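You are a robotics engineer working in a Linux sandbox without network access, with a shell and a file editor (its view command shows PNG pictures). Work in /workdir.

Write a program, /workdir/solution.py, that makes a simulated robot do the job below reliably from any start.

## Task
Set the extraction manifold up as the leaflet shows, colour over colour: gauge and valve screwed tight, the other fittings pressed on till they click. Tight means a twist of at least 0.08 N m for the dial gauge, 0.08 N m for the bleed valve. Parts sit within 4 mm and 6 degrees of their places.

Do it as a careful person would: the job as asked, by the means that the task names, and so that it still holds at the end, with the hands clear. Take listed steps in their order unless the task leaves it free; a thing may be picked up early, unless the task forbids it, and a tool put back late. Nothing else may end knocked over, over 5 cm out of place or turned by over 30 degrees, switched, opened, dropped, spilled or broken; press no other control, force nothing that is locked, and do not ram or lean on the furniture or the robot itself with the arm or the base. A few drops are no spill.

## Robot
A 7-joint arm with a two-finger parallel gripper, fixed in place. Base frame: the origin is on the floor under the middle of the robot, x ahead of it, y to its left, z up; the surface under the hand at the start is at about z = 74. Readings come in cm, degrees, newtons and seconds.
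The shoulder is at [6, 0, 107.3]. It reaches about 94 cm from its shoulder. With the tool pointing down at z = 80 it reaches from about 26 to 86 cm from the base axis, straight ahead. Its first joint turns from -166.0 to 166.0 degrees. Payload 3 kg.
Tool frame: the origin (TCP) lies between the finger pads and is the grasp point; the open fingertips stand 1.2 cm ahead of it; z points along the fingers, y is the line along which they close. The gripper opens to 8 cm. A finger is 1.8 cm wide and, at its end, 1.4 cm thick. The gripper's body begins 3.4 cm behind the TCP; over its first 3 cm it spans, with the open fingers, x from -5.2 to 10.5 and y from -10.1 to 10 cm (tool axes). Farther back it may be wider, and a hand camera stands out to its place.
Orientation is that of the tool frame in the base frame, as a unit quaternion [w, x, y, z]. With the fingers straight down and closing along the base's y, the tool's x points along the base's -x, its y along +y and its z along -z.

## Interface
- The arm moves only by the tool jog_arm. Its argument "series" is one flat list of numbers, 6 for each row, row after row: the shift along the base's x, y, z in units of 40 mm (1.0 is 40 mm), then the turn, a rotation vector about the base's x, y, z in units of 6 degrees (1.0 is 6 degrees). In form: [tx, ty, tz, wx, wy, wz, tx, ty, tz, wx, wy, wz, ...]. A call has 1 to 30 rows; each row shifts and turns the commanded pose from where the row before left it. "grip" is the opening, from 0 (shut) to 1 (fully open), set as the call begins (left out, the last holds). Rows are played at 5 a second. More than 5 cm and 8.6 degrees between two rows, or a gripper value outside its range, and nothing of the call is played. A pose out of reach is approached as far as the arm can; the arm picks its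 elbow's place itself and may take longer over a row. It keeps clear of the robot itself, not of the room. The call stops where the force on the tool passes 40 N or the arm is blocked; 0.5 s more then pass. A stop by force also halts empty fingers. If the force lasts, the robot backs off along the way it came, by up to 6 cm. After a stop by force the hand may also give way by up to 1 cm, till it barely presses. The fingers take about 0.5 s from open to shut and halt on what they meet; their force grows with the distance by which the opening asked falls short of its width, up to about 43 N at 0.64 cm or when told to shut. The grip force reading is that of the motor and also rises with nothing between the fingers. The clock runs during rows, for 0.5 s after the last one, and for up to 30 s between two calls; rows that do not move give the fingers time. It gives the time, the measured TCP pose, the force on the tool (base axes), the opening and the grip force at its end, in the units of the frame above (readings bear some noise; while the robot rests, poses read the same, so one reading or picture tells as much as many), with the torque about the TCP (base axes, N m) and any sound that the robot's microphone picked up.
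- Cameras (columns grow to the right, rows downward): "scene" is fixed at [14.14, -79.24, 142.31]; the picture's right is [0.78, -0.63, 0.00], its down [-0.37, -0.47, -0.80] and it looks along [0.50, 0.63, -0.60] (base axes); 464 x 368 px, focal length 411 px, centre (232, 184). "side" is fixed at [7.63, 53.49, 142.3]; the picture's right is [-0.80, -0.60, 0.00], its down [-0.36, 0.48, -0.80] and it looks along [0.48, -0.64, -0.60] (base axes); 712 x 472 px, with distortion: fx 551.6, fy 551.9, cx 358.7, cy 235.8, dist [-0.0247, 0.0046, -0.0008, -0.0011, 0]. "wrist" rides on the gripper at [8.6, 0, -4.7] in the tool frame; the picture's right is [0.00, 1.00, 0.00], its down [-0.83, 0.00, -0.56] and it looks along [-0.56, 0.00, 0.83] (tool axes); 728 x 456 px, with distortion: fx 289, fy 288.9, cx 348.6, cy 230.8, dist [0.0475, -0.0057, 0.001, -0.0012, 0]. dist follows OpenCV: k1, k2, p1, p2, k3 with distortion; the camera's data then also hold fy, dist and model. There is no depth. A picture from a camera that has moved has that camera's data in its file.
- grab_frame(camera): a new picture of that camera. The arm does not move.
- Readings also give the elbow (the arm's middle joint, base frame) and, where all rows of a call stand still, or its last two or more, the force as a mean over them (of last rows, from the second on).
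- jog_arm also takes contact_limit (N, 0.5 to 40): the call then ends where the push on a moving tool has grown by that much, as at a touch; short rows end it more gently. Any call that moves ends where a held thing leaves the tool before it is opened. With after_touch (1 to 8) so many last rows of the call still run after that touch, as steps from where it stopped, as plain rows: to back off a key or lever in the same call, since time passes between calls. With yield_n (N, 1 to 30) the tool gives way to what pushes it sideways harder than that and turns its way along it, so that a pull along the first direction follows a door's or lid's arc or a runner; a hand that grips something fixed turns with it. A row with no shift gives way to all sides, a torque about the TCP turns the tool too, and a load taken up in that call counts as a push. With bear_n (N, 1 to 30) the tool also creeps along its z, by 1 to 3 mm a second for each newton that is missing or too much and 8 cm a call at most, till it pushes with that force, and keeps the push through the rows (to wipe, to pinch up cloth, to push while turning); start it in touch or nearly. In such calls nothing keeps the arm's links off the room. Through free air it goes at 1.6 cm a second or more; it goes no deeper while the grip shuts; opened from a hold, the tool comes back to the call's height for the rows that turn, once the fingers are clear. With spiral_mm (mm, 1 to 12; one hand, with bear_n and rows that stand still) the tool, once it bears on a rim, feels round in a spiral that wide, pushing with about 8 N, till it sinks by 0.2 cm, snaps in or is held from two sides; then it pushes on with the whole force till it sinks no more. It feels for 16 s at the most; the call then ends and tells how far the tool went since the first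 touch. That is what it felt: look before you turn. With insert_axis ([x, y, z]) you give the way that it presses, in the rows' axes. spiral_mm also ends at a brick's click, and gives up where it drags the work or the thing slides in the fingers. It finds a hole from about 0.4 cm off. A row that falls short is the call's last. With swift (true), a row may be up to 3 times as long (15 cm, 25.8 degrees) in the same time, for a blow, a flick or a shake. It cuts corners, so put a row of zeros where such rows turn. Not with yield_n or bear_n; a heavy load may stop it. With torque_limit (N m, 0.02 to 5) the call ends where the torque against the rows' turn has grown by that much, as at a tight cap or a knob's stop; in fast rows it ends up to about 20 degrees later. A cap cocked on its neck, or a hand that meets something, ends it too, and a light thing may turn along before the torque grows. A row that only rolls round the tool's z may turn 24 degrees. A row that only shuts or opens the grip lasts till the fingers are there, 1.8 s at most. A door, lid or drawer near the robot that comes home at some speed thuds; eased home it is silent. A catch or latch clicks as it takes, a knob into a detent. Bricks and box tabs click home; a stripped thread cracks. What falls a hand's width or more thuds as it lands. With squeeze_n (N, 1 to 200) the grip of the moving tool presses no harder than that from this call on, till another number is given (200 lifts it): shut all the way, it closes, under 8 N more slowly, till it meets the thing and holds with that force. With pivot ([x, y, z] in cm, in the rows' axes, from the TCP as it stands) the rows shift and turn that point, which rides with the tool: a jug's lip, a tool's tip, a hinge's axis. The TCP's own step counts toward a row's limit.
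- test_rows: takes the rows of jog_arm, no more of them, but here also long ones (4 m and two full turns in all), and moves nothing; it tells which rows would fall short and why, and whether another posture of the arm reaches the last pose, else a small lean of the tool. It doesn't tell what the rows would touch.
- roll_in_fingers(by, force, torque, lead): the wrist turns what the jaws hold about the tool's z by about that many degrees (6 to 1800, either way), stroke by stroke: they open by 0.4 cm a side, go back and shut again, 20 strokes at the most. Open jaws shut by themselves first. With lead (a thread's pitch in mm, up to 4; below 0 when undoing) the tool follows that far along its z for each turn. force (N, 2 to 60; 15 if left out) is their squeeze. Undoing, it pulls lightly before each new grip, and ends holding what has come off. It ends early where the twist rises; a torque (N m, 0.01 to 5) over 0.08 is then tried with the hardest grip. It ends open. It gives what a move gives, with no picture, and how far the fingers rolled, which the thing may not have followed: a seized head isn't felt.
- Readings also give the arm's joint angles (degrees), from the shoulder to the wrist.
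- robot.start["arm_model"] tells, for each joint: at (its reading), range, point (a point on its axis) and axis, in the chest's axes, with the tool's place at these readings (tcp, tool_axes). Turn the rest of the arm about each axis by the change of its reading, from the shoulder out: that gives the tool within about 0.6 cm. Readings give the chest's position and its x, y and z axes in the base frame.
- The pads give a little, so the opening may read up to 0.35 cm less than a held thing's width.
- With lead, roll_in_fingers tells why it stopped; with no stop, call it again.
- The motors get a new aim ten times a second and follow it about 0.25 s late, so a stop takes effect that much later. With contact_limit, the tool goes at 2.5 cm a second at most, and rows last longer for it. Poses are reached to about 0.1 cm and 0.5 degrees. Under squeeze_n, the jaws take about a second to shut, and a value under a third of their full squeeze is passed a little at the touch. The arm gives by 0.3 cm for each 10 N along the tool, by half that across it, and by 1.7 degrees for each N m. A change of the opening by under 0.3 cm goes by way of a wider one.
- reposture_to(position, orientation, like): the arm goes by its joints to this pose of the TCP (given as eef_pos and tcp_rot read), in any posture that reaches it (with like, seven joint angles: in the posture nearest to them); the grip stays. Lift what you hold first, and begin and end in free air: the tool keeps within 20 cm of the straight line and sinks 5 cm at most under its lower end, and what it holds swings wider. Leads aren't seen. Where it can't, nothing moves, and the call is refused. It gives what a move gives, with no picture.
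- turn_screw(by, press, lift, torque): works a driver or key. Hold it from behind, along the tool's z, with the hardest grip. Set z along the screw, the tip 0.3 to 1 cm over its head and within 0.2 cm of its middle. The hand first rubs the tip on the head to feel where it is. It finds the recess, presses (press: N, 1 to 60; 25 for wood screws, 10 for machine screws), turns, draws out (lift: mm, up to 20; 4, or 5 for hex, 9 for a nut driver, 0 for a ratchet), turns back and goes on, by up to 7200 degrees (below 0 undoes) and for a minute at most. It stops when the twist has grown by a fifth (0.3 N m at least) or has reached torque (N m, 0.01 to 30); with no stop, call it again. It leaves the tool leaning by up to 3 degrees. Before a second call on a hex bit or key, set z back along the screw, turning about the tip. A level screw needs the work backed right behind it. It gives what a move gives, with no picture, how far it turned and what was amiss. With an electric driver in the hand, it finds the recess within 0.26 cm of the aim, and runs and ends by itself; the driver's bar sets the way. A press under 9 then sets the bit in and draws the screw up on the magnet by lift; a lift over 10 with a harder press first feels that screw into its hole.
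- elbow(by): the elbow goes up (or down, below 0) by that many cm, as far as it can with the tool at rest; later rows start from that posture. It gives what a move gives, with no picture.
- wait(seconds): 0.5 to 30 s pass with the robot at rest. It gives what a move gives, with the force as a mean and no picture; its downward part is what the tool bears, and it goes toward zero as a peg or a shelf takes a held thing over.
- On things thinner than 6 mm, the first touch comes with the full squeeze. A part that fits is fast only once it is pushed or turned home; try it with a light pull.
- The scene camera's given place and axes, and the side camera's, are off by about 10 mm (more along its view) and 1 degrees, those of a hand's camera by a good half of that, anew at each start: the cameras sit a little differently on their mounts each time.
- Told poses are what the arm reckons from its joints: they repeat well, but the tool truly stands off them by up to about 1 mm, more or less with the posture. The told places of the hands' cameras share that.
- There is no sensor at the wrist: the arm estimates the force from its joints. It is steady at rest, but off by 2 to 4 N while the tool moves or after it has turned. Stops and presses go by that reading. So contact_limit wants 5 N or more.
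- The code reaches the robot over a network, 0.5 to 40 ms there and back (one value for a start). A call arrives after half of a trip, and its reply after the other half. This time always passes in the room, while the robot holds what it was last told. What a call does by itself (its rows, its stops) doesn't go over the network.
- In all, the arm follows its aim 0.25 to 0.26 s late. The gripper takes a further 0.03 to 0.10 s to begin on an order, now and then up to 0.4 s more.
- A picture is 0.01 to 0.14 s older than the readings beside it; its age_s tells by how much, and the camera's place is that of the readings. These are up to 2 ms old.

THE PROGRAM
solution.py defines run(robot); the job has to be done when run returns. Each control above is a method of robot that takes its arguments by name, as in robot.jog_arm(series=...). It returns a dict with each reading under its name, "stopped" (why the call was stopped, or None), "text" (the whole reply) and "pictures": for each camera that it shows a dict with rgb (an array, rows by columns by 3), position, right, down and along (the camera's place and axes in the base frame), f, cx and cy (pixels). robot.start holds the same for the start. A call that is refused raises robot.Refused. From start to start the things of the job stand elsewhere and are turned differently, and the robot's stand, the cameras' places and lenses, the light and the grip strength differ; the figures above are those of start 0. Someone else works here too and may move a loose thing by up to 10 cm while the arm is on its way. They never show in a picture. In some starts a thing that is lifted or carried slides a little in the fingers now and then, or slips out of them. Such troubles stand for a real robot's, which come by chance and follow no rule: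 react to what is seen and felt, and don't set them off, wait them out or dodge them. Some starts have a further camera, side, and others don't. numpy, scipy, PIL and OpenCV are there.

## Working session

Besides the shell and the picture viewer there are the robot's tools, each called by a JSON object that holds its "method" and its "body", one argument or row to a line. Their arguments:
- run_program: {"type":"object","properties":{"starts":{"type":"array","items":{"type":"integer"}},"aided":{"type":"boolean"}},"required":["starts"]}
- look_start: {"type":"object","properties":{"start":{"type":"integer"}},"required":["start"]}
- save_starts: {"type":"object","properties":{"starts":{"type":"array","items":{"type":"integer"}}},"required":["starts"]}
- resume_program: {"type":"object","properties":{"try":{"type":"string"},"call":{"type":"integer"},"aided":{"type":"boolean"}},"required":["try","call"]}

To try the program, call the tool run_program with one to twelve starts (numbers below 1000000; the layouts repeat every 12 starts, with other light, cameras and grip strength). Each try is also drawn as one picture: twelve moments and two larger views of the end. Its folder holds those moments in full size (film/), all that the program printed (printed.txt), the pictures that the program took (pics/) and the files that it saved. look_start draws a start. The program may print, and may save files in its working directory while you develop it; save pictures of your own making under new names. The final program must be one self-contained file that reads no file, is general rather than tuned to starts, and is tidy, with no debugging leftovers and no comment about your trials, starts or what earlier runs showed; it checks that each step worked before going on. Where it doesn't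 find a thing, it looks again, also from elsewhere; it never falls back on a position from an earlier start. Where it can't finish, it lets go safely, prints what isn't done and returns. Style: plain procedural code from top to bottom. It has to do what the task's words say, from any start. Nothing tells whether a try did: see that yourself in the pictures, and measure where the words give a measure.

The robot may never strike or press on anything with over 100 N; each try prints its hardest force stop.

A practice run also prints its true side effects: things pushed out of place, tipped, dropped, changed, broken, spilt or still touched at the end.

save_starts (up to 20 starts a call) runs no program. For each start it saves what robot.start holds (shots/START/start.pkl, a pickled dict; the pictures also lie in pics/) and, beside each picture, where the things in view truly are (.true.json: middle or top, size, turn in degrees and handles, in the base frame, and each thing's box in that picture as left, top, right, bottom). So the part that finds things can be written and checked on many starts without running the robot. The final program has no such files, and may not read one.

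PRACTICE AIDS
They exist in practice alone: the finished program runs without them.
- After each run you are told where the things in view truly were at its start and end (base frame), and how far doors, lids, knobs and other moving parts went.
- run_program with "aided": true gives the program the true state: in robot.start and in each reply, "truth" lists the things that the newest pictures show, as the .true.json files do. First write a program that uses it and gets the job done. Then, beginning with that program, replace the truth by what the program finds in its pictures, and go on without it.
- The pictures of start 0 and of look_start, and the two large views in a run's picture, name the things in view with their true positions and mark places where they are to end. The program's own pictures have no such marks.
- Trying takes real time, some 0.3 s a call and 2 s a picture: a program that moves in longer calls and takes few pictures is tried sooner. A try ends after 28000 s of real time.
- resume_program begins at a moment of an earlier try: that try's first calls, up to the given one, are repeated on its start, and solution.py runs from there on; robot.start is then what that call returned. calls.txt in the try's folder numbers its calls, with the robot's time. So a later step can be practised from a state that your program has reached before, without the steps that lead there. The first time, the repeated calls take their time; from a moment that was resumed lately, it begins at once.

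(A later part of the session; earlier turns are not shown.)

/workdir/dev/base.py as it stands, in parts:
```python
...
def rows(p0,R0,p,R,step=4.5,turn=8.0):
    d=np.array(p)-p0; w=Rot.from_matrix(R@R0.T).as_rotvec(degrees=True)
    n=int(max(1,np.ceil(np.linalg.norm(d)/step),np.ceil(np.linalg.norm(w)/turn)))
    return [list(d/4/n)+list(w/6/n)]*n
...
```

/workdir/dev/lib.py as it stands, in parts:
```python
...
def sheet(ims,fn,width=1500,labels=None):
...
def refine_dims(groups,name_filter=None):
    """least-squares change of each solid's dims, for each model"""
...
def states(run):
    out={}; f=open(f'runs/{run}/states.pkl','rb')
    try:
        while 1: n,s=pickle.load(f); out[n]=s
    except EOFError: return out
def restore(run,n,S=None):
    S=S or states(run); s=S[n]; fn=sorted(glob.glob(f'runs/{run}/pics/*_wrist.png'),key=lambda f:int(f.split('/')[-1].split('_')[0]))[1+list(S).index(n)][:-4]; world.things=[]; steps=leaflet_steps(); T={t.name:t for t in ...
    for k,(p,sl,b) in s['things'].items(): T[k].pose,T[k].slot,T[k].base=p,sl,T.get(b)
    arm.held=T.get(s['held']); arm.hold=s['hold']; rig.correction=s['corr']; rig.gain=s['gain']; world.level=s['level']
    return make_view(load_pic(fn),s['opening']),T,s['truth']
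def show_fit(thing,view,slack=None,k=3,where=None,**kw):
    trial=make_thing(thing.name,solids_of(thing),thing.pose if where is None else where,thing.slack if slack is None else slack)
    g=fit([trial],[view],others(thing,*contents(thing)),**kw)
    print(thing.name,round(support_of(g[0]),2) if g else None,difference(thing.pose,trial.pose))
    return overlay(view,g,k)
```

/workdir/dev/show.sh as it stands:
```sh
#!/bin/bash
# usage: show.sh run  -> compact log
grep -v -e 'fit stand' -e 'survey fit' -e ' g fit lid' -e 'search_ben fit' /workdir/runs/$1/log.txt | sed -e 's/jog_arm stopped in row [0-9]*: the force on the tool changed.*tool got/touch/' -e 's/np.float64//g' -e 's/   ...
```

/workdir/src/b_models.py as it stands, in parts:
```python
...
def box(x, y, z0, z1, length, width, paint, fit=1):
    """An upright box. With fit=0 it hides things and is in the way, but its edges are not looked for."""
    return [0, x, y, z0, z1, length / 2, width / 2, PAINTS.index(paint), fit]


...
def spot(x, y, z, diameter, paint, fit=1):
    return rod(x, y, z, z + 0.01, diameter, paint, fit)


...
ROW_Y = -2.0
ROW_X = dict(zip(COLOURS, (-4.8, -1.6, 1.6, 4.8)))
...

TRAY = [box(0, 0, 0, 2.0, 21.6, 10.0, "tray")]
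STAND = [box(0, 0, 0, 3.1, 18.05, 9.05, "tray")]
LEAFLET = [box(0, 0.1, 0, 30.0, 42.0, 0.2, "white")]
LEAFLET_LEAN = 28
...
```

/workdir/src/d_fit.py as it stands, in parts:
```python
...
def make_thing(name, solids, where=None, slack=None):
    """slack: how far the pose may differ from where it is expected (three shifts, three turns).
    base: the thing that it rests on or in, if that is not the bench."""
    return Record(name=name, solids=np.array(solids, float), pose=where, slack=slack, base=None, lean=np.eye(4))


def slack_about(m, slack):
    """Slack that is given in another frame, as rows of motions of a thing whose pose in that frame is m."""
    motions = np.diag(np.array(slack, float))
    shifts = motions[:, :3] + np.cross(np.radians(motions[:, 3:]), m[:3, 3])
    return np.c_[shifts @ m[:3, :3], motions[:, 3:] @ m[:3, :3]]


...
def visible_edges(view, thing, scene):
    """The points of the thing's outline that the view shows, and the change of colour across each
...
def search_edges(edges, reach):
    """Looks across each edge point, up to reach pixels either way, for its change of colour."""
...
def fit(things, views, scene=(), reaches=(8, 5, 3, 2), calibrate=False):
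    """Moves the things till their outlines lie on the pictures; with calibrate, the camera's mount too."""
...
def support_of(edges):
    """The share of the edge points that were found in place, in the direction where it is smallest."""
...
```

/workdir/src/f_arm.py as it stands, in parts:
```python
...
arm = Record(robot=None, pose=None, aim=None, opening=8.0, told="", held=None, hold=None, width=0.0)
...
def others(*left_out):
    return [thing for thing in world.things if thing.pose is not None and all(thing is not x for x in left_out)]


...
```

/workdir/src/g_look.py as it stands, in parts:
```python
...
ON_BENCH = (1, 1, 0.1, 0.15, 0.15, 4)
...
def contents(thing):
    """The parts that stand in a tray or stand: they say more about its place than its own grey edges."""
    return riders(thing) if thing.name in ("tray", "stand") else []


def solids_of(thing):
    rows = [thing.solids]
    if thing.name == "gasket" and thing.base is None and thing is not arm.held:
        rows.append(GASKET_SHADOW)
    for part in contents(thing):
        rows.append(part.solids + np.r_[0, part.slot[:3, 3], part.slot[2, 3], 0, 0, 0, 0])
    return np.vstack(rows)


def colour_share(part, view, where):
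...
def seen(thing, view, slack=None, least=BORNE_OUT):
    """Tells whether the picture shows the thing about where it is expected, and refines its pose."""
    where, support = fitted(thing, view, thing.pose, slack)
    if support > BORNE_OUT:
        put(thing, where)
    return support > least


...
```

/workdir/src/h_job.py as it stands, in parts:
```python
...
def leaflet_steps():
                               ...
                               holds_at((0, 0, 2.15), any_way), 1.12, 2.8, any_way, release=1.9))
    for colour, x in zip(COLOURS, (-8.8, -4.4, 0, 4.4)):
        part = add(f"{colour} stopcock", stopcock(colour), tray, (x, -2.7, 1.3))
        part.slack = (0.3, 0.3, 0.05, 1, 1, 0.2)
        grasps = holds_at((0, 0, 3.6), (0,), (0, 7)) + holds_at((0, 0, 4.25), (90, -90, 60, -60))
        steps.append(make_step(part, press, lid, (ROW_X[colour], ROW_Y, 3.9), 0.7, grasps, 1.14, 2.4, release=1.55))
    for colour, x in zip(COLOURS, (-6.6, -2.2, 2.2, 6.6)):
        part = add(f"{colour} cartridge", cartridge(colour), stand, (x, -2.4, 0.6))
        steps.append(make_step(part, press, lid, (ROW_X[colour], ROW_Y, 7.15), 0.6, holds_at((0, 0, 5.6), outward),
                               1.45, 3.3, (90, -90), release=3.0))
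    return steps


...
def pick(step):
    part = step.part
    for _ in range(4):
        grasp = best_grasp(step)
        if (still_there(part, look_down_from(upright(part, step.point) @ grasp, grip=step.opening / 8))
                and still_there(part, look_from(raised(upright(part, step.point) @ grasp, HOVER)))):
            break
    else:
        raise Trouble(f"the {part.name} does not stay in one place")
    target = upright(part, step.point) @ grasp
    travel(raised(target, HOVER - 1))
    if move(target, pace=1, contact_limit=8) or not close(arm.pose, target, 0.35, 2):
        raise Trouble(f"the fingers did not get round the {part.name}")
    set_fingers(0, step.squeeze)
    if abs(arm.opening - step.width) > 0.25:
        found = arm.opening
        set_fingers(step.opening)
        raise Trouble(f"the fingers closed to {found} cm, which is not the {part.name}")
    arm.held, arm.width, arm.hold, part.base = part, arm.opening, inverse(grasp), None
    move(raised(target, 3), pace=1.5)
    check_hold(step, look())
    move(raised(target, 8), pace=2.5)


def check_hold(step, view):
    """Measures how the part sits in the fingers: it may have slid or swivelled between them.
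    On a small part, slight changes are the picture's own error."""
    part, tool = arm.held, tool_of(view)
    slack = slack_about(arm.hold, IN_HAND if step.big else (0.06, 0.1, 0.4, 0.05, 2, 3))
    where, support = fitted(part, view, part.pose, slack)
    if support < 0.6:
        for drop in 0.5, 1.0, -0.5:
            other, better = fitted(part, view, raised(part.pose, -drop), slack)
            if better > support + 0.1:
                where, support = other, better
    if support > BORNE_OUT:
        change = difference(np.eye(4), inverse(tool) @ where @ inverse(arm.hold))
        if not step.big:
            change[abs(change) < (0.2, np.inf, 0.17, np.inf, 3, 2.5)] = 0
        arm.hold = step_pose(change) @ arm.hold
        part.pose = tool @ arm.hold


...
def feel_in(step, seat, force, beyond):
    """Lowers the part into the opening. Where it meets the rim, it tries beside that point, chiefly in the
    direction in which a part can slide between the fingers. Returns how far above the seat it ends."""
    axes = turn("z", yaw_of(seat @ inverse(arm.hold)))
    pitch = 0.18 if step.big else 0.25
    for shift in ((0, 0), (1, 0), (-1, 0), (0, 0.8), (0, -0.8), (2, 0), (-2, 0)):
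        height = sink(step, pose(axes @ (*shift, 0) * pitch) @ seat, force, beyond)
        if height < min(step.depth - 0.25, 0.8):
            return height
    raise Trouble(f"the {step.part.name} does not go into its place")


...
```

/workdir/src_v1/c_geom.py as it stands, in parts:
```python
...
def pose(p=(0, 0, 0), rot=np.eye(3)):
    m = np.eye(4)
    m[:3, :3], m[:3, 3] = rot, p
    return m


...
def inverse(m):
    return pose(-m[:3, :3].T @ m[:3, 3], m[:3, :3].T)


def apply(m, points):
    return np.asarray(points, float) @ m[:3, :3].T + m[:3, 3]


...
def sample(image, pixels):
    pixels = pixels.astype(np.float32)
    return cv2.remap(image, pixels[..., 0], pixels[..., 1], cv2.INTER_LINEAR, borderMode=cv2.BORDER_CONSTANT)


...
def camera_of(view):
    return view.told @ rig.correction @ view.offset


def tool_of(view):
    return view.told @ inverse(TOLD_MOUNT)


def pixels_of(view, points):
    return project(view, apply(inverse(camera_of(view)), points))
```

```bash
cd /workdir && python3 dev/ev.py 021_start5 170 40; dev/show.sh 021_start5 200 | sed -n '/mount green cartridge/,$p' | head -32
```

```text
[46|81] still_ther fit stand 0.35 d [ 0.06 -0.11 0.06 0. 0.1 -0.11]  <red tube>
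[46|81] still_ther fit stand 0.31 d [ 0.02 -0.1 0.09 -0.02 0.07 -1.65]  <red tube>
[46|81] still_ther fit stand 0.18 d [0.13 0.05 0.08 0.01 0.03 1.35]  <red tube>
[46|81] still_ther fit stand 0.24 d [ 0.16 0.06 0.08 -0. 0.06 1.32]  <red tube>
[46|81] still_ther fit red tube 0.12 d [-0.07 -0.05 -0. 0.4 -0.28 0. ] err [ 4.32 0.03 -0.03] yaw 0.5 tilt 0.4/0 <red tube>
[46|81] ! pick red tube the red tube is not in its place on the stand <red tube>
[46|81] grasp heading 28 lean 7 room -0.88 ((-19.99999999999999), (0.26605009804922264)) <red tube>
[68|114] grasp heading 8 lean 7 room -0.89 ((1.2722218725854067e-14), (0.25097447344903645)) <green tube>
[74|124] ! pick green tube the fingers did not get round the green tube <green tube>
[74|124] grasp heading 8 lean 7 room -0.88 ((1.2722218725854067e-14), (0.25097447344903645)) <green tube>
[103|164] pick fit blue tube 0.02 d [ 0.04 0.01 0.03 0.1 -0.01 0.1 ] err [-0.1 -0.12 -0.39] yaw 1.1 tilt 0.2/0 <blue tube>
[103|164] pick fit blue tube 0.00 d [ 0.04 0.01 -0.01 0.03 -0.01 0.09] err [-0.09 -0.12 -0.93] yaw 1.1 tilt 0.2/0 <blue tube>
[109|173] bring fit blue tube 0.00 d [ 0.01 0. -0. 0.01 -0. 0.02] err [-0.08 -0.14 -0.42] yaw 0.6 tilt 0.2/0 <blue tube>
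[109|173] bring fit blue tube 0.00 d [-0.01 0. -0.08 -0.05 0. -0.02] err [-0.09 -0.14 -1. ] yaw 0.6 tilt 0.2/0 <blue tube>
[116|183] still_ther fit stand 0.38 d [-0.1 0.02 -0.01 -0.08 0.14 -0.02]  <yellow tube>
[116|183] still_ther fit stand 0.35 d [ 0.17 -0.08 0.29 -0.03 0.04 -1.09]  <yellow tube>
[123|192] pick fit yellow tube 0.01 d [ 0.04 0.01 0.03 0.05 -0.01 0.11] err [-0.11 -0.2 -0.31] yaw 0.8 tilt 0.1/0 <yellow tube>
[123|192] pick fit yellow tube 0.00 d [ 0.04 0. 0.02 0.02 -0.01 0.08] err [-0.11 -0.2 -0.82] yaw 0.8 tilt 0.1/0 <yellow tube>
[129|201] bring fit yellow tube 0.01 d [-0.07 0.02 -0.14 -0.01 0.03 -0.21] err [-0.14 -0.23 -0.39] yaw 0.2 tilt 0.2/0 <yellow tube>
[129|201] bring fit yellow tube 0.07 d [-0.03 -0.03 -0.03 -0.27 -0. 0.01] err [-0.11 -0.27 1.22] yaw 0.4 tilt 0.4/0 <yellow tube>
[133|211] sink 0.77 lateral [-0.01 0.12] <yellow tube>
[136|213] check_seat fit yellow tube 0.30 d [-0. -0. -0.04 0.13 -0.18 -0. ] err [-0.06 0.1 -0.07] yaw 0.1 tilt 0.2/0 <yellow tube>
[139|219] stays fit gasket 0.27 d [-0.04 0.03 0.02 0.04 -0.03 0.01] err [-0.12 -0.04 0.1 ] yaw 0.3 tilt 0.0/0 <gasket>
[139|219] stays fit gasket 0.27 d [ 0.01 -0.06 0.09 0.04 -0. 0.34] err [-0.13 -0.04 0.1 ] yaw 0.3 tilt 0.0/0 <gasket>
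[139|219] stays fit gasket 0.09 d [ 0.45 -0.01 0.09 0.02 -0.01 0.31] err [-2.91 -0.04 0.1 ] yaw 0.3 tilt 0.0/0 <gasket>
[139|219] stays fit gasket 0.25 d [-0.29 -0.01 0.09 0.02 -0. 0.32] err [ 3.59 -0.04 0.1 ] yaw 0.3 tilt 0.0/0 <gasket>
[139|219] search_bench gasket <gasket>
[183|284] bring fit lid 0.16 d [-0.25 -0.02 0.31 -0.12 3.25 -0.32] err [-0.14 0. -0.15] yaw -0.3 tilt 3.4/0 <lid>
[183|284] bring fit lid 0.04 d [-0.27 -0.03 0.16 -0.06 2.8 -0.04] err [-0.15 -0.01 -0.79] yaw -0.1 tilt 2.9/0 <lid>
[183|284] bring fit lid 0.05 d [ 0.07 0.01 -0.07 0.09 -0.65 0.23] err [-0.03 0.02 0.48] yaw 0.2 tilt 0.6/0 <lid>
[247|546] pick fit nipple 0.18 d [-0.03 0.01 0.15 0.09 -0. 0. ] err [-0.12 -0.05 -0.47] yaw -0.2 tilt 0.2/0 <nipple>
[247|546] pick fit nipple 0.18 d [ 0.02 0.01 0.01 0.14 -0. -0. ] err [-0.07 -0.06 -1.11] yaw -0.2 tilt 0.2/0 <nipple>
[247|546] pick fit nipple 0.60 d [-0.01 -0.01 -0.29 -0.1 0. 0.01] err [-0.1 -0.07 0.09] yaw -0.2 tilt 0.3/0 <nipple>
[253|553] bring fit nipple 0.33 d [-0.02 -0.06 0.15 -0.89 -0. 0. ] err [-0.08 -0.13 -0.24] yaw 0.5 tilt 1.0/0 <nipple>
[253|553] bring fit nipple 0.30 d [-0.03 -0.02 0.11 -0.38 0. 0.01] err [-0.09 -0.1 -0.78] yaw 0.5 tilt 0.5/0 <nipple>
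[253|553] bring fit nipple 0.60 d [ 0. 0.05 -0.49 1.08 0. -0. ] err [-0.07 -0.09 0.13] yaw 0.5 tilt 1.1/0 <nipple>
[373|726] pick fit blue stopcock 0.58 d [ 0.01 0.01 0.45 0. -0.26 0.44]  <blue stopcock>
[373|726] pick fit blue stopcock 0.02 d [-0.01 0.01 -0. 0. 0.07 -0.01]  <blue stopcock>
[373|726] pick fit blue stopcock 0.01 d [-0. 0. 0. 0. 0.02 -0. ]  <blue stopcock>
[447|839] sink 0.42 lateral [0.13 0.05] <green cartridge>
..174 lines
[428|805] mount green cartridge
[428|805] grasp heading -1 lean 0 room 1.34 ((90.00000000000001), 0.3)
[430|809] still_ther fit green cartridge 1.00 d [ 0.07 0.08 -0. -1.28 0.71 -0. ] 
[432|817] still_ther fit green cartridge 0.76 d [-0.09 -0.06 -0.01 -0.11 0.12 -0.04] 
[437|822] pick fit green cartridge 0.91 d [-0.06 -0.06 -0.15 -0.52 0.01 0.07] 
[438|824] picked w 1.47
[441|828] stays fit lid 0.98 d [ 0.05 0. -0. -0.02 -0.02 -0. ] err [-0.1 -0.02 -0.06] yaw 0.2 tilt 0.2/0
[443|832] bring fit green cartridge 0.94 d [-0.02 -0.1 -0.14 -0.84 0.01 0.1 ] 
[443|832] stays fit lid 0.90 d [-0.02 0.01 -0.01 -0.02 0.07 -0.01] err [-0.12 -0. -0.07] yaw 0.2 tilt 0.3/0
[445|835] touch ['heard: snap'] F [-1.4, -0.6, 1.7] w 1.47 []
[445|835] sink 0.41 lateral [0.11 0.05]
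[447|839] touch [] F [-1.3, -0.1, 0.8] w 1.47 []
[447|839] sink 0.42 lateral [0.13 0.05]
[449|842] touch [] F [0.0, 1.0, 1.0] w 1.47 []
[449|842] sink 0.42 lateral [ 0.02 -0.08]
[451|845] touch [] F [-1.2, 0.2, 1.8] w 1.47 []
[451|845] sink 0.4 lateral [-0.09 -0.02]
[453|848] touch [] F [-0.3, -0.3, 1.5] w 1.46 []
[453|848] sink 0.42 lateral [0.12 0.01]
[455|851] touch [] F [0.1, 0.2, 1.9] w 1.46 []
[455|851] sink 0.4 lateral [-0.06 0.13]
[457|854] touch [] F [0.1, -0.3, 1.7] w 1.47 []
[457|854] sink 0.39 lateral [-0.02 -0.11]
[460|859] TRUTH lid [58.1, -11.4, 86.3] -109.0 -> [55.7, -12.4, 94.5] -92.0 29
[460|859] TRUTH gauge [63.1, -5.5, 89.0] 167.0 -> [59.7, -5.3, 93.8] 176.0 29
[460|859] TRUTH valve [59.6, -15.5, 88.8] -102.0 -> [59.1, -15.5, 96.7] -86.0 29
[460|859] TRUTH nipple [58.0, -20.2, 89.3] -109.0 -> [59.1, -20.1, 98.6] -92.0 29
[460|859] TRUTH red stopcock [57.4, -6.0, 89.1] -109.0 -> [54.8, -6.7, 96.5] -92.0 29
[460|859] TRUTH yellow stopcock [56.3, -9.1, 89.1] -109.0 -> [54.7, -9.8, 97.5] -92.0 29
[460|859] TRUTH green stopcock [55.3, -12.1, 89.1] -109.0 -> [54.6, -12.9, 98.4] -93.0 29
[460|859] stays fit lid 0.07 d [ 0.39 0.29 0. 0. -0. 1.31] err [-1.19 2.36 -8.26] yaw -15.5 tilt 0.3/29
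[460|859] search_bench lid
```

View /workdir/runs/021_start5/film.png

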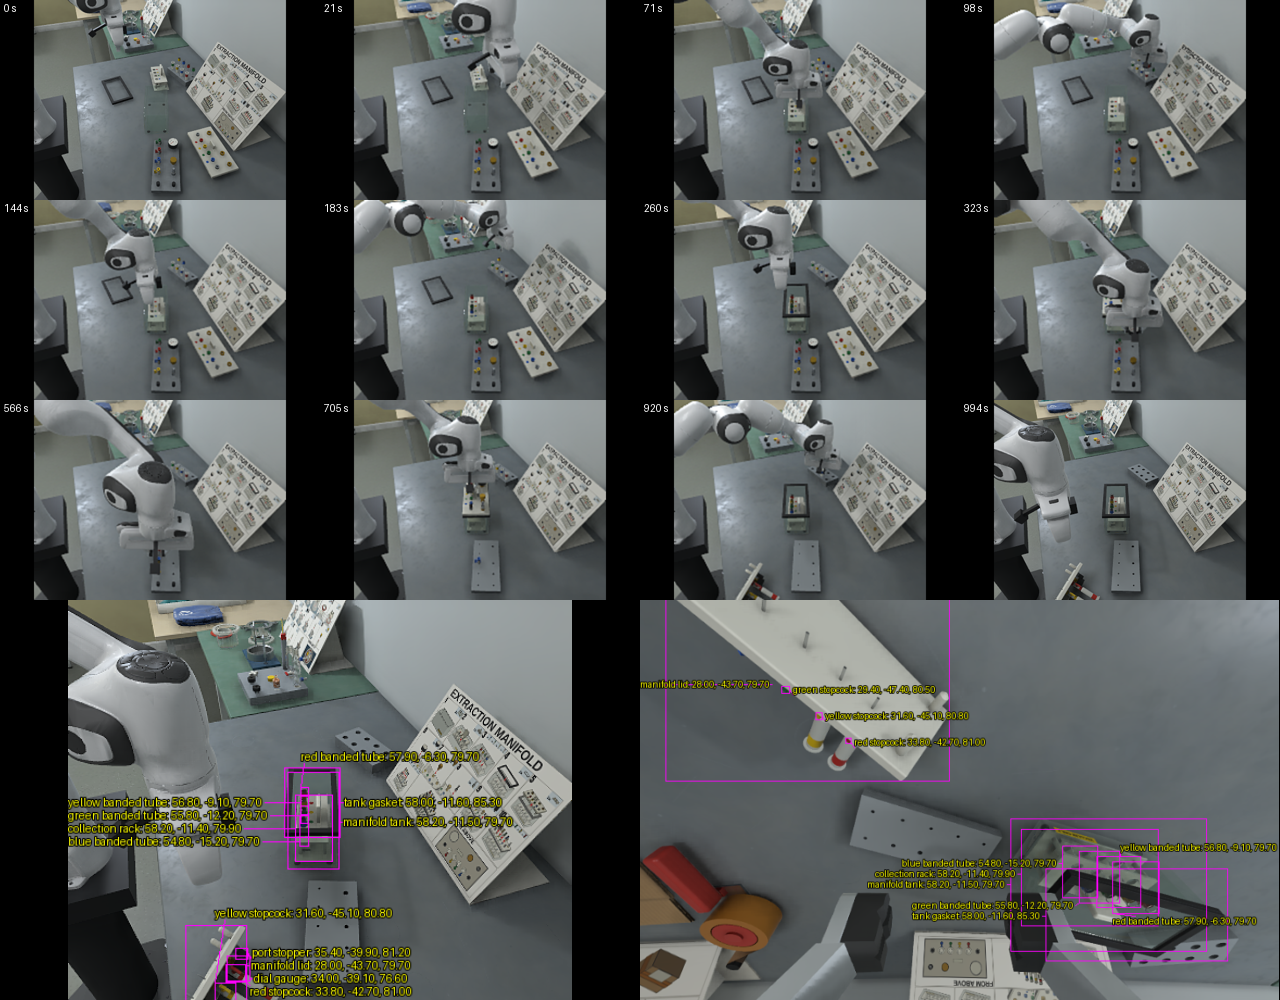

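```bash
cd /workdir && dev/show.sh 021_start5 140 | sed -n '1,4p;/mount blue tube/,/mount gauge/p' | grep -v -e picked | head -60; cat > dev/t23.py <<'E'
import sys; sys.path.insert(0,'dev')
from lib import *
run=sys.argv[1]; S=states(run); ims=[]; lab=[]
for a in sys.argv[2:]:
    n,name=a.split(':'); n=min(S,key=lambda k:abs(k-int(n))); v,T,tr=restore(run,n,S); t=T[name.replace('_',' ')]
    im=show_fit(t,v,slack_about(arm.hold,(0.06,0.1,0.4,0.05,2,3)) if t is arm.held else None,k=2 if len(t.solids)>6 or contents(t) else 3,reaches=(10,6,4,3,2)); ims.append(im); lab.append(a)
sheet(ims,'o.png',1500,lab)
E
python3 dev/t23.py 021_start5 46:stand 103:blue_tube 139:gasket 373:blue_stopcock
```

```text
[0|0] calibrated lid
[0|0] search_bench lid
[14|18] True [-0.09 0.26 0.69 0.08 0.04 -0.11] 73.9597111988059
[22|42] mount rack
[94|151] mount blue tube
[94|151] grasp heading 2 lean 7 room 0.49 ((1.2722218725854067e-14), (-0.12476832282675554))
[96|155] still_ther fit blue tube 0.71 d [-0.21 -0.06 -0.01 -0.06 -0.65 -0. ] err [-0.11 -0.08 0.12] yaw 0.5 tilt 0.2/0
[98|157] still_ther fit blue tube 0.85 d [ 0.02 -0.01 -0.02 -0.16 0.06 -0. ] err [-0.11 -0.14 0.13] yaw 0.7 tilt 0.5/0
[103|164] pick fit blue tube 0.35 d [-0.03 0.1 0.05 0.67 0.01 -0.06] err [-0.16 -0.07 0.12] yaw 1.0 tilt 0.5/0
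[103|164] pick fit blue tube 0.02 d [ 0.04 0.01 0.03 0.1 -0.01 0.1 ] err [-0.1 -0.12 -0.39] yaw 1.1 tilt 0.2/0
[103|164] pick fit blue tube 0.00 d [ 0.04 0.01 -0.01 0.03 -0.01 0.09] err [-0.09 -0.12 -0.93] yaw 1.1 tilt 0.2/0
[103|164] pick fit blue tube 0.43 d [-0.02 0.06 0.16 0.55 0.02 -0.16] err [-0.15 -0.1 0.73] yaw 0.9 tilt 0.3/0
[107|169] stays fit rack 0.95 d [-0.01 -0.02 -0.02 0.02 0. 0.04] err [-0.08 -0.1 -0.01] yaw 0.5 tilt 0.6/0
[109|173] bring fit blue tube 0.43 d [-0.02 0.13 0.05 0.86 0.01 -0.05] err [-0.11 -0.08 0.13] yaw 0.5 tilt 1.0/0
[109|173] bring fit blue tube 0.00 d [ 0.01 0. -0. 0.01 -0. 0.02] err [-0.08 -0.14 -0.42] yaw 0.6 tilt 0.2/0
[109|173] bring fit blue tube 0.00 d [-0.01 0. -0.08 -0.05 0. -0.02] err [-0.09 -0.14 -1. ] yaw 0.6 tilt 0.2/0
[109|173] bring fit blue tube 0.43 d [-0.02 0.04 0.15 0.39 0.02 -0.15] err [-0.11 -0.12 0.73] yaw 0.4 tilt 0.5/0
[109|173] stays fit rack 0.86 d [-0.01 0.04 0.03 0.04 0.01 0.08] err [-0.09 -0.06 0.02] yaw 0.6 tilt 0.6/0
[111|177] sink 0.41 lateral [-0.01 0.05]
[114|179] TRUTH blue tube [54.8, -15.5, 85.0] -109.0 -> [54.8, -15.2, 79.7] -108.0 0
[114|179] check_seat fit blue tube 0.93 d [-0.04 -0.01 0.09 0.08 -1.55 0. ] err [-0.03 0.03 0.03] yaw -0.4 tilt 1.6/0
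[114|179] mount yellow tube
[114|179] grasp heading -1 lean 7 room 2.7 ((1.2722218725854067e-14), (-0.0943414072370583))
[116|183] still_ther fit yellow tube 0.65 d [-0.16 -0.04 -0.01 -0.05 -1.01 -0. ] err [-0.19 -0.15 0.21] yaw 0.7 tilt 0.2/0
[118|186] still_ther fit yellow tube 0.78 d [ 0.08 -0.05 -0.02 -0.1 -0.14 -0. ] err [-0.18 -0.19 0.18] yaw 0.8 tilt 0.4/0
[123|192] pick fit yellow tube 0.51 d [ 0.02 -0.16 0.01 -1.21 -0.01 0.07] err [-0.13 -0.28 0.16] yaw 0.8 tilt 1.2/0
[123|192] pick fit yellow tube 0.01 d [ 0.04 0.01 0.03 0.05 -0.01 0.11] err [-0.11 -0.2 -0.31] yaw 0.8 tilt 0.1/0
[123|192] pick fit yellow tube 0.00 d [ 0.04 0. 0.02 0.02 -0.01 0.08] err [-0.11 -0.2 -0.82] yaw 0.8 tilt 0.1/0
[123|192] pick fit yellow tube 0.62 d [-0.01 0.02 0.14 0.23 0.03 -0.2 ] err [-0.16 -0.2 0.8 ] yaw 0.5 tilt 0.3/0
[127|198] stays fit rack 0.96 d [-0.14 -0.01 -0.01 0.02 -0.02 -0.35] err [-0.14 -0.04 0.01] yaw 0.2 tilt 0.6/0
[129|201] bring fit yellow tube 0.38 d [-0.01 -0.05 0.03 -0.33 0.03 -0.2 ] err [-0.08 -0.27 0.78] yaw 0.2 tilt 0.5/0
[129|201] bring fit yellow tube 0.37 d [ 0.02 -0.17 -0.1 -1.44 -0.01 0.07] err [-0.06 -0.31 0.14] yaw 0.4 tilt 1.6/0
[129|201] bring fit yellow tube 0.01 d [-0.07 0.02 -0.14 -0.01 0.03 -0.21] err [-0.14 -0.23 -0.39] yaw 0.2 tilt 0.2/0
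[129|201] bring fit yellow tube 0.07 d [-0.03 -0.03 -0.03 -0.27 -0. 0.01] err [-0.11 -0.27 1.22] yaw 0.4 tilt 0.4/0
[129|201] stays fit rack 0.79 d [-0.03 0.04 0.04 0.05 -0.04 -0.08] err [-0.17 -0.01 0.04] yaw 0.1 tilt 0.7/0
[131|206] sink 0.8 lateral [-0.01 0.06]
[133|211] sink 0.77 lateral [-0.01 0.12]
[136|213] TRUTH yellow tube [57.0, -9.3, 84.4] -109.0 -> [56.8, -9.1, 79.7] -109.0 0
[136|213] check_seat fit yellow tube 0.30 d [-0. -0. -0.04 0.13 -0.18 -0. ] err [-0.06 0.1 -0.07] yaw 0.1 tilt 0.2/0
[136|213] mount gasket
[136|213] grasp heading 78 lean 0 room 0.67 (0, 0.3)
[139|219] stays fit gasket 0.27 d [-0.04 0.03 0.02 0.04 -0.03 0.01] err [-0.12 -0.04 0.1 ] yaw 0.3 tilt 0.0/0
[139|219] stays fit gasket 0.27 d [ 0.01 -0.06 0.09 0.04 -0. 0.34] err [-0.13 -0.04 0.1 ] yaw 0.3 tilt 0.0/0
[139|219] stays fit gasket 0.09 d [ 0.45 -0.01 0.09 0.02 -0.01 0.31] err [-2.91 -0.04 0.1 ] yaw 0.3 tilt 0.0/0
[139|219] stays fit gasket 0.25 d [-0.29 -0.01 0.09 0.02 -0. 0.32] err [ 3.59 -0.04 0.1 ] yaw 0.3 tilt 0.0/0
[139|219] search_bench gasket
[144|232] stays fit gasket 1.00 d [-0.04 0.05 0.02 -0.01 0.02 -0. ] err [-0.12 -0.02 0.12] yaw 0.3 tilt 0.1/0
[149|238] pick fit gasket 1.00 d [ 0.02 0. 0.02 0.03 0.05 -0.04] err [-0.08 0. 0.07] yaw 0.3 tilt 0.1/0
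[154|244] stays fit rack 0.92 d [-0.01 0.02 -0.09 -0.01 0.02 -0.62] err [-0.17 0.01 -0.05] yaw 0.5 tilt 0.7/0
[157|246] bring fit gasket 1.00 d [-0.01 -0. -0.01 0.07 -0.03 0.05] err [-0.07 -0.04 0.04] yaw 0.3 tilt 0.4/0
[157|246] bring fit tank 0.00 d [0. 0. 0. 0. 0. 0.] err [-0.08 -0.04 0.1 ] yaw 0.2 tilt 0.0/0
[164|257] hooked [-0.01 0.03 0.11 -0.09 0.15 -0.27]
[166|260] TRUTH gasket [58.2, -11.5, 87.1] -109.0 -> [58.2, -11.5, 85.3] -109.0 0
[166|260] check_seat fit gasket 0.85 d [-0.04 -0.01 0.01 0.23 -0.24 -0.15] err [-0.12 -0.05 0.12] yaw 0.0 tilt 0.3/0
[166|260] mount lid
[166|260] grasp heading 117 lean 0 room 1.7 (0, 0.3)
[168|265] stays fit lid 0.94 d [ 0.01 -0.03 -0.02 0.03 0.01 0. ] err [-0.15 0.07 -0.06] yaw 0.7 tilt 0.3/0
[170|268] stays fit lid 0.83 d [ 0.01 -0.01 0.06 -0.04 -0.03 -0.05] err [-0.14 0.06 0. ] yaw 0.6 tilt 0.3/0
[175|274] pick fit lid 0.63 d [ 0.06 0.04 0.06 -0.04 0.08 0.21] err [-0.11 0.05 0.01] yaw 0.8 tilt 0.2/0
[180|281] stays fit gasket 0.88 d [-0.1 0.06 -0.01 0.01 -0.02 -0.14] err [-0.22 0.01 0.11] yaw -0.1 tilt 0.4/0
stand 0.35 [ 0.058 -0.109  0.059  0.003  0.099 -0.113]
blue tube 0.35 [-0.028  0.103  0.046  0.667  0.008 -0.063]
gasket 0.27 [-0.035  0.029  0.017  0.035 -0.028  0.007]
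blue stopcock 0.58 [ 0.023  0.011 -0.039  0.001 -0.291  0.381]
```

View /workdir/o.png

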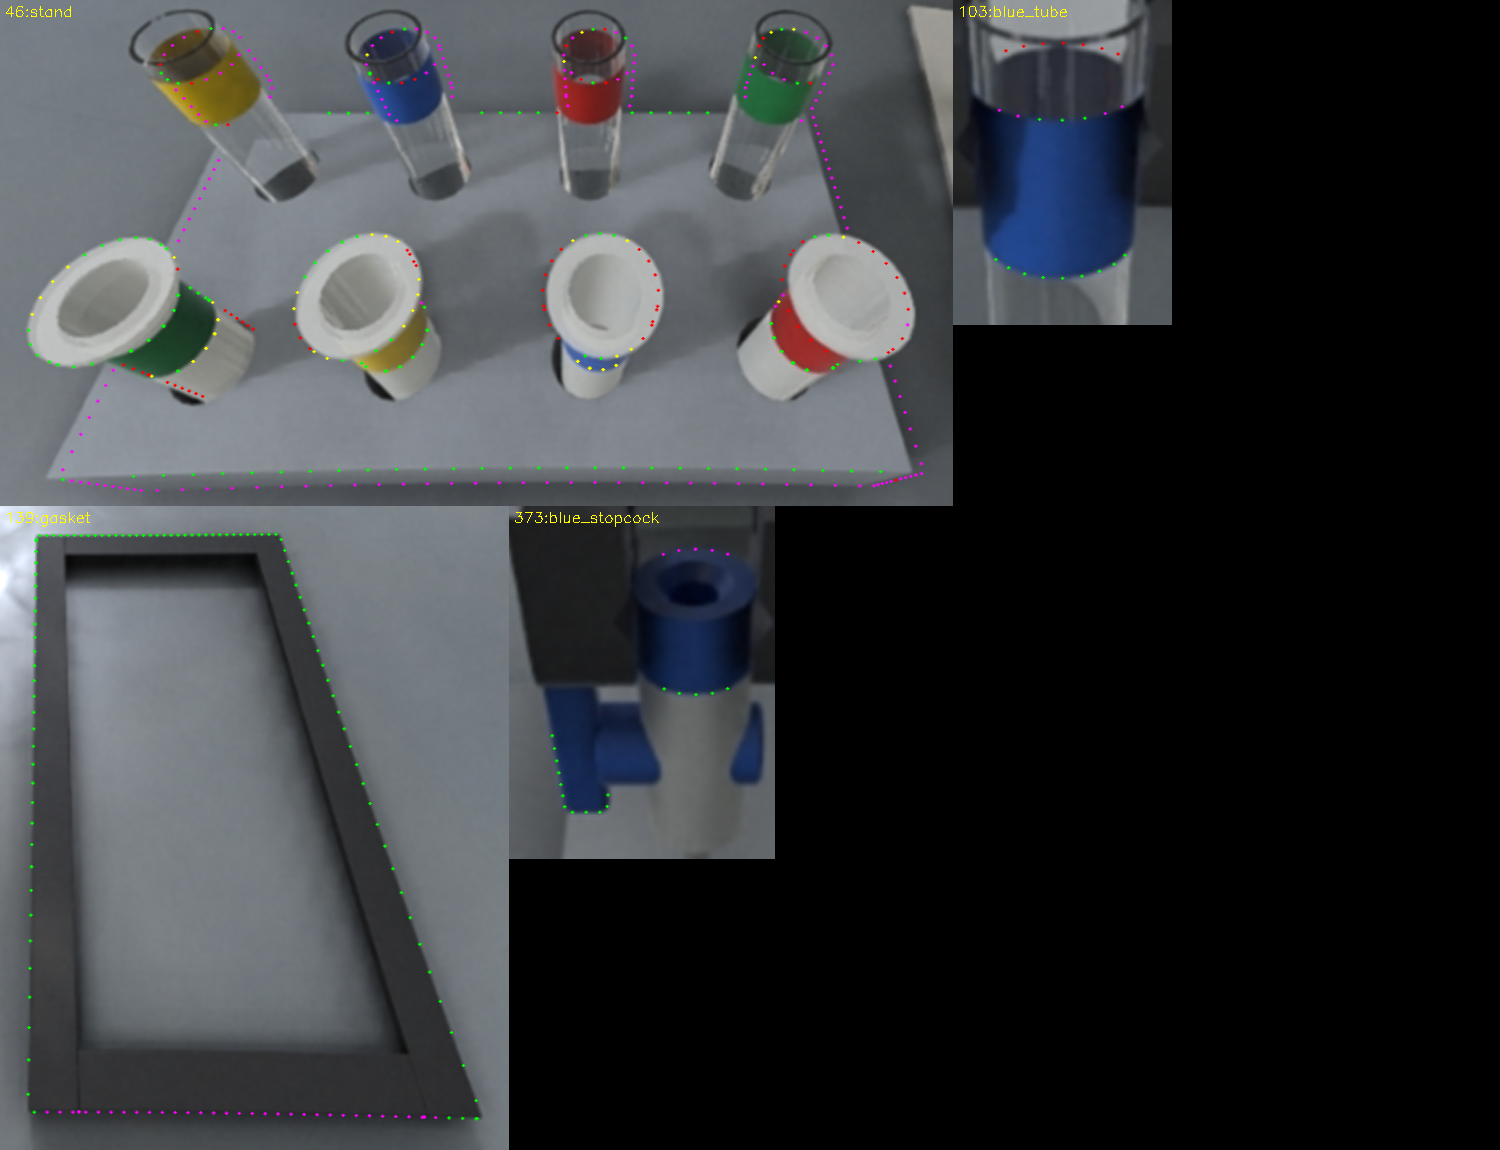

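```bash
cd /workdir && dev/show.sh 021_start5 200 | sed -n '/mount green tube/,/picked/p' | cut -c1-170; dev/show.sh 021_start5 150 | sed -n '/mount lid/,/mount gauge/p' | tail -9; sed -n '72,76p' runs/021_start5/calls.txt; cat > dev/t24.py <<'E'
import sys; sys.path.insert(0,'dev')
from lib import *
run='021_start5'; S=states(run)
v,T,tr=restore(run,139,S); t=T['gasket']; trial=make_thing('g',solids_of(t),t.pose,t.slack)
e=visible_edges(v,trial,others(t)); search_edges(e,4); bad=e.trust==0
print(e.points[bad][::6],e.change[bad][::6],e.owners[bad][::6], apply(inverse(t.pose),camera_of(v)[:3,3]))
def ortho(v,P,z,w,h,k=28):
    g=np.stack(np.meshgrid(np.arange(-w,w,1/k),np.arange(h,-h,-1/k),[z]),-1)[:,:,0]
    im=np.clip(sample(v.image,pixels_of(v,apply(P,g)))[...,::-1]*1.4,0,255).astype(np.uint8)
    return np.ascontiguousarray(im)
ims=[]
for n,name,z,w in ((370,'tray',2.0,12),(388,'stand',3.1,11)):
    n=min((k for k in S if not S[k]['held']),key=lambda k:abs(k-n)); 
    n=[k for k in S if k<=n and not S[k]['held']][-2]
    v,T,tr=restore(run,n,S); print(n,seen(T[name],v)); ims.append(ortho(v,T[name].pose,z,w,6))
sheet(ims,'o.png',1400)
E
python3 dev/t24.py
```

```text
[68|114] mount green tube
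[68|114] grasp heading 8 lean 7 room -0.89 ((1.2722218725854067e-14), (0.25097447344903645))
[70|118] still_ther fit green tube 0.55 d [-0.19 -0.07 -0. -0.06 -0.84 -0. ] err [-0.13 -0.09 0.08] yaw 0.5 tilt 0.4/0
[72|120] still_ther fit green tube 0.85 d [ 0.02 0.01 -0.01 0.03 -0.01 -0. ] err [-0.12 -0.05 0.1 ] yaw 0.7 tilt 0.2/0
[74|124] touch [] F [1.0, -1.2, 0.8] w 2.84 []
[74|124] ! pick green tube the fingers did not get round the green tube
[74|124] grasp heading 8 lean 7 room -0.88 ((1.2722218725854067e-14), (0.25097447344903645))
[76|126] still_ther fit green tube 0.56 d [-0.04 0.01 -0. -0.06 0.17 -0. ] err [-0.13 -0.03 0.05] yaw 0.6 tilt 0.2/0
[78|128] still_ther fit green tube 0.82 d [ 0.04 0.01 -0. 0.02 -0.18 0. ] err [-0.12 -0.05 0.05] yaw 0.7 tilt 0.2/0
[83|135] pick fit green tube 0.94 d [-0.02 -0.06 0.05 -0.7 0.01 -0.06] err [-0.13 -0.06 0.11] yaw 0.6 tilt 0.8/0
[84|136] picked w 1.55
[183|284] bring fit lid 0.60 d [ 0.01 -0. 0. -0.02 -0. -0.04] err [-0.05 0.02 0.06] yaw -0.1 tilt 0.2/0
[183|284] bring fit lid 0.16 d [-0.25 -0.02 0.31 -0.12 3.25 -0.32] err [-0.14 0. -0.15] yaw -0.3 tilt 3.4/0
[183|284] bring fit lid 0.04 d [-0.27 -0.03 0.16 -0.06 2.8 -0.04] err [-0.15 -0.01 -0.79] yaw -0.1 tilt 2.9/0
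[183|284] bring fit lid 0.05 d [ 0.07 0.01 -0.07 0.09 -0.65 0.23] err [-0.03 0.02 0.48] yaw 0.2 tilt 0.6/0
[183|284] bring fit gasket 0.00 d [0. 0. 0. 0. 0. 0.] err [-0.22 0.01 0.11] yaw -0.1 tilt 0.4/0
[194|303] hooked [ 0.05 -0.02 0.06 0.03 0.01 0.18]
[196|306] TRUTH lid [58.3, -11.4, 90.0] -109.0 -> [58.1, -11.4, 86.3] -109.0 0
[196|306] check_seat fit lid 0.93 d [ 0.03 -0.24 0.01 -0.51 0.03 0.24] err [-0.12 -0.07 -0.04] yaw 0.1 tilt 0.5/0
[196|306] mount gauge
72 120.2 s grab_frame
73 122.3 s jog_arm
74 123.5 s jog_arm
75 126.1 s jog_arm
76 126.2 s grab_frame
[[10.9   -5.162  1.05 ]
 [10.9   -4.189  1.05 ]
 [10.9   -2.256  1.05 ]
 [10.9   -0.322  1.05 ]
 [10.9    1.611  1.05 ]
 [10.9    3.544  1.05 ]] [[56. 61. 63.]
 [56. 61. 63.]
 [56. 61. 63.]
 [56. 61. 63.]
 [56. 61. 63.]
 [56. 61. 63.]] [0 3 3 3 3 3] [10.517 -5.125 19.318]
366 True
385 True
```

View /workdir/o.png

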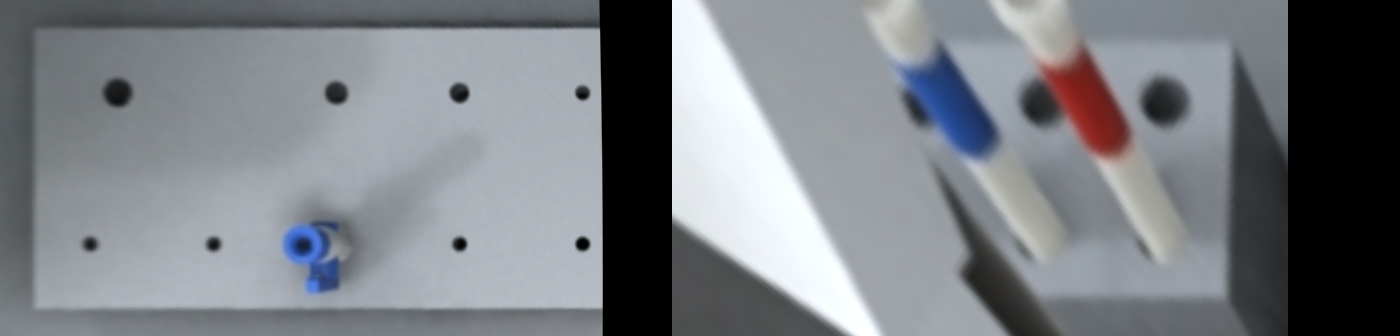

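```bash
cd /workdir && cat > dev/t24.py <<'E'
import sys; sys.path.insert(0,'dev')
from lib import *
run='021_start5'; S=states(run)
v,T,tr=restore(run,139,S); t=T['gasket']; trial=make_thing('g',solids_of(t),t.pose,t.slack)
e=visible_edges(v,trial,others(t)); px=e.found.copy(); search_edges(e,4); bad=np.where(e.trust==0)[0]
for i in bad[::12]:
    print(px[i],e.normal[i],sample(v.image,(px[i]+np.arange(-6,7)[:,None]*e.normal[i])[None])[0,:,1].round())
E
python3 dev/t24.py
```

```text
[350.504  22.06 ] [-0.003 -1.   ] [47. 46. 46. 44. 40. 40. 44. 46. 47. 50. 53. 57. 60.]
[292.92   21.897] [ 0.008 -1.   ] [44. 43. 43. 43. 41. 40. 43. 44. 45. 48. 51. 54. 57.]
[215.516  20.757] [ 0.021 -1.   ] [43. 43. 43. 41. 39. 38. 42. 43. 44. 47. 50. 53. 56.]
```

```bash
cd /workdir && cat > dev/sub.py <<'E'
def sub(p,a,b):
    p='/workdir/'+p; s=open(p).read(); assert s.count(a)==1,(p,a,s.count(a)); open(p,'w').write(s.replace(a,b))
def between(p,a,b,new):
    p='/workdir/'+p; s=open(p).read(); i=s.index(a); j=s.index(b,i) if b else len(s); open(p,'w').write(s[:i]+new+s[j:])
E
python3 - <<'E'
import sys; sys.path.insert(0,'dev'); from sub import *
sub('src/b_models.py','''TRAY = [box(0, 0, 0, 2.0, 21.6, 10.0, "tray")]
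STAND = [box(0, 0, 0, 3.1, 18.05, 9.05, "tray")]
''','''TRAY = [box(0, 0, 0, 2.0, 21.6, 10.0, "tray")] + [spot(x, -2.7, 2.0, 0.52, "black") for x in (-8.8, -4.4, 0, 4.4, 8.8)]
TRAY += [spot(x, 2.7, 2.0, width, "black") for x, width in ((-7.8, 1.02), (0, 0.82), (4.4, 0.72), (8.8, 0.52))]
STAND = [box(0, 0, 0, 3.1, 18.05, 9.05, "tray")]
STAND += [spot(x, y, 3.1, 1.72, "black") for x in (-6.6, -2.2, 2.2, 6.6) for y in (-2.4, 2.4)]
''')
sub('src/g_look.py','''        rows.append(part.solids + np.r_[0, part.slot[:3, 3], part.slot[2, 3], 0, 0, 0, 0])
''','''        rows.append(part.solids + np.r_[0, part.slot[:3, 3], part.slot[2, 3], 0, 0, 0, 0])
        if part.name.endswith("cartridge"):  # it leans in its hole
            rows[-1][:, 8] = 0
''')
p='src/h_job.py'
sub(p,'''        if height < min(step.depth - 0.25, 0.8):''','''        if height < min(step.depth - 0.25, 1.2) or step.way is press and "snap" in arm.told:''')
sub(p,'(ROW_X[colour], ROW_Y, 7.15), 0.6','(ROW_X[colour], ROW_Y, 7.2), 0.7')
sub(p,'pace=1, contact_limit=8) or','pace=1, contact_limit=10) or')
sub(p,'if better > support + 0.1:','if better > max(support + 0.2, 0.6):')
sub(p,'    if support < 0.6:\n','    if support < 0.55:\n')
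E
cat > dev/t25.py <<'E'
import sys; sys.path.insert(0,'dev')
from lib import *
G=[]
for run in ('021_start5','019_start4','019_start1'):
    S=states(run); out={'tray':[],'stand':[]}
    for n,s in S.items():
        if s['held'] or n>425 or n<25: continue
        v,T,tr=restore(run,n,S)
        for name in out:
            t=T[name]; c=camera_of(v)[:3,3]
            if np.linalg.norm(tool_of(v)[:2,3]-t.pose[:2,3])>11 or not contents(t): continue
            if any(p.pose is None for p in contents(t)): continue
            trial=make_thing(name,solids_of(t),t.pose,ON_BENCH); g=fit([trial],[v],others(t,*contents(t)),(10,6,4,3,2)); G+=g
            out[name].append(f'{support_of(g[0]):.2f}')
    for k in out: print(run,k,*out[k])
for e in G: 
    k=e.owners<(10 if e.thing.name=='tray' else 9)
    for a in ('points','normal','change','owners','found','trust'): setattr(e,a,getattr(e,a)[k])
refine_dims([e for e in G if len(e.points)])
E
python3 dev/t25.py
```

```text
021_start5 tray 0.93 0.93 0.95 0.88 0.92 0.85 0.73 0.86 0.99 0.90 0.97 0.88 0.90 0.65 0.94 0.83 0.99 1.00
021_start5 stand 0.56 0.52 0.73 0.70 0.63 0.62 0.63 0.60 0.51 0.54 0.59 0.57 0.79 0.43 0.67 0.69
019_start4 tray 0.92 0.88 0.91 0.76 0.93 0.95 0.93 0.78 0.86 0.93 0.76 0.70 0.71 0.69 0.67 0.71 0.75 0.68 0.67
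019_start4 stand 0.60 0.63 0.75 0.66 0.55 0.55 0.86 0.75 0.64 0.65 0.68 0.69 0.70 0.64 0.70 0.73
019_start1 tray 0.93 0.90 0.90 0.73 0.94 0.96 0.94 0.71 0.81 0.94 0.75 0.70 0.71 0.70 0.73 0.71 0.71 0.71 0.64 0.65
019_start1 stand 0.58 0.56 0.59 0.62 0.56 0.55 0.92 0.83 0.65 0.59 0.68 0.63 0.70 0.65 0.70 0.66
stand       0 tray    n=6270 ok=0.73 [ 0.   -0.01 -0.26  3.11 18.04  9.03]  d [ 0.   -0.01 -0.26  0.01 -0.01 -0.02]  rms 0.26
stand       2 black   n= 606 ok=0.78 [-6.61  2.41  3.1   3.1   1.75  1.72]  d [-0.01  0.01 -0.   -0.01  0.03 -0.  ]  rms 0.31
stand       4 black   n= 701 ok=0.89 [-2.21  2.41  3.1   3.1   1.75  1.72]  d [-0.01  0.01 -0.   -0.01  0.03 -0.  ]  rms 0.29
stand       6 black   n= 692 ok=0.96 [2.21 2.4  3.1  3.11 1.74 1.72]  d [ 0.01  0.   -0.    0.    0.02 -0.  ]  rms 0.27
stand       8 black   n= 692 ok=0.93 [6.62 2.4  3.1  3.13 1.75 1.72]  d [ 0.02 -0.   -0.    0.02  0.03 -0.  ]  rms 0.29
stand       7 black   n= 256 ok=0.91 [ 6.61 -2.41  3.1   3.1   1.75  1.72]  d [ 0.01 -0.01 -0.   -0.01  0.03 -0.  ]  rms 0.25
stand       3 black   n= 151 ok=0.87 [-2.23 -2.4   3.1   3.09  1.74  1.72]  d [-0.03 -0.   -0.   -0.02  0.02 -0.  ]  rms 0.22
stand       1 black   n=  89 ok=0.78 [-6.64 -2.39  3.1   3.08  1.74  1.72]  d [-0.04  0.01 -0.   -0.03  0.02 -0.  ]  rms 0.19
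tray        0 tray    n=5876 ok=0.86 [-0.   -0.   -0.13  1.99 21.61 10.  ]  d [-0.   -0.   -0.13 -0.01  0.01  0.  ]  rms 0.25
tray        6 black   n= 536 ok=1.00 [-7.8   2.69  2.    2.01  0.99  1.02]  d [ 0.   -0.01 -0.   -0.   -0.03 -0.  ]  rms 0.23
tray        7 black   n= 466 ok=1.00 [0.   2.7  2.   2.   0.79 0.82]  d [ 0.   -0.   -0.   -0.01 -0.03 -0.  ]  rms 0.24
tray        8 black   n= 398 ok=0.38 [4.39 2.78 2.   1.95 0.68 0.72]  d [-0.01  0.08 -0.   -0.06 -0.04 -0.  ]  rms 0.52
tray        5 black   n= 301 ok=1.00 [ 8.8  -2.7   2.    2.    0.5   0.52]  d [ 0.    0.   -0.   -0.01 -0.02 -0.  ]  rms 0.26
tray        2 black   n= 216 ok=1.00 [-4.4  -2.7   2.    1.99  0.49  0.52]  d [-0.    0.   -0.   -0.02 -0.03 -0.  ]  rms 0.24
tray        9 black   n= 223 ok=1.00 [8.81 2.7  2.   2.   0.48 0.52]  d [ 0.01 -0.   -0.   -0.01 -0.04 -0.  ]  rms 0.23
tray        1 black   n=  72 ok=0.74 [-8.69 -2.77  2.    2.06  0.49  0.52]  d [ 0.11 -0.07 -0.    0.05 -0.03 -0.  ]  rms 0.44
tray        4 black   n= 132 ok=1.00 [ 4.4  -2.69  2.    1.99  0.49  0.52]  d [ 0.    0.01 -0.   -0.02 -0.03 -0.  ]  rms 0.24
stand       5 black   n=  28 ok=0.21 [ 2.18 -2.43  3.1   3.1   1.74  1.72]  d [-0.02 -0.03 -0.   -0.01  0.02 -0.  ]  rms 0.13
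```

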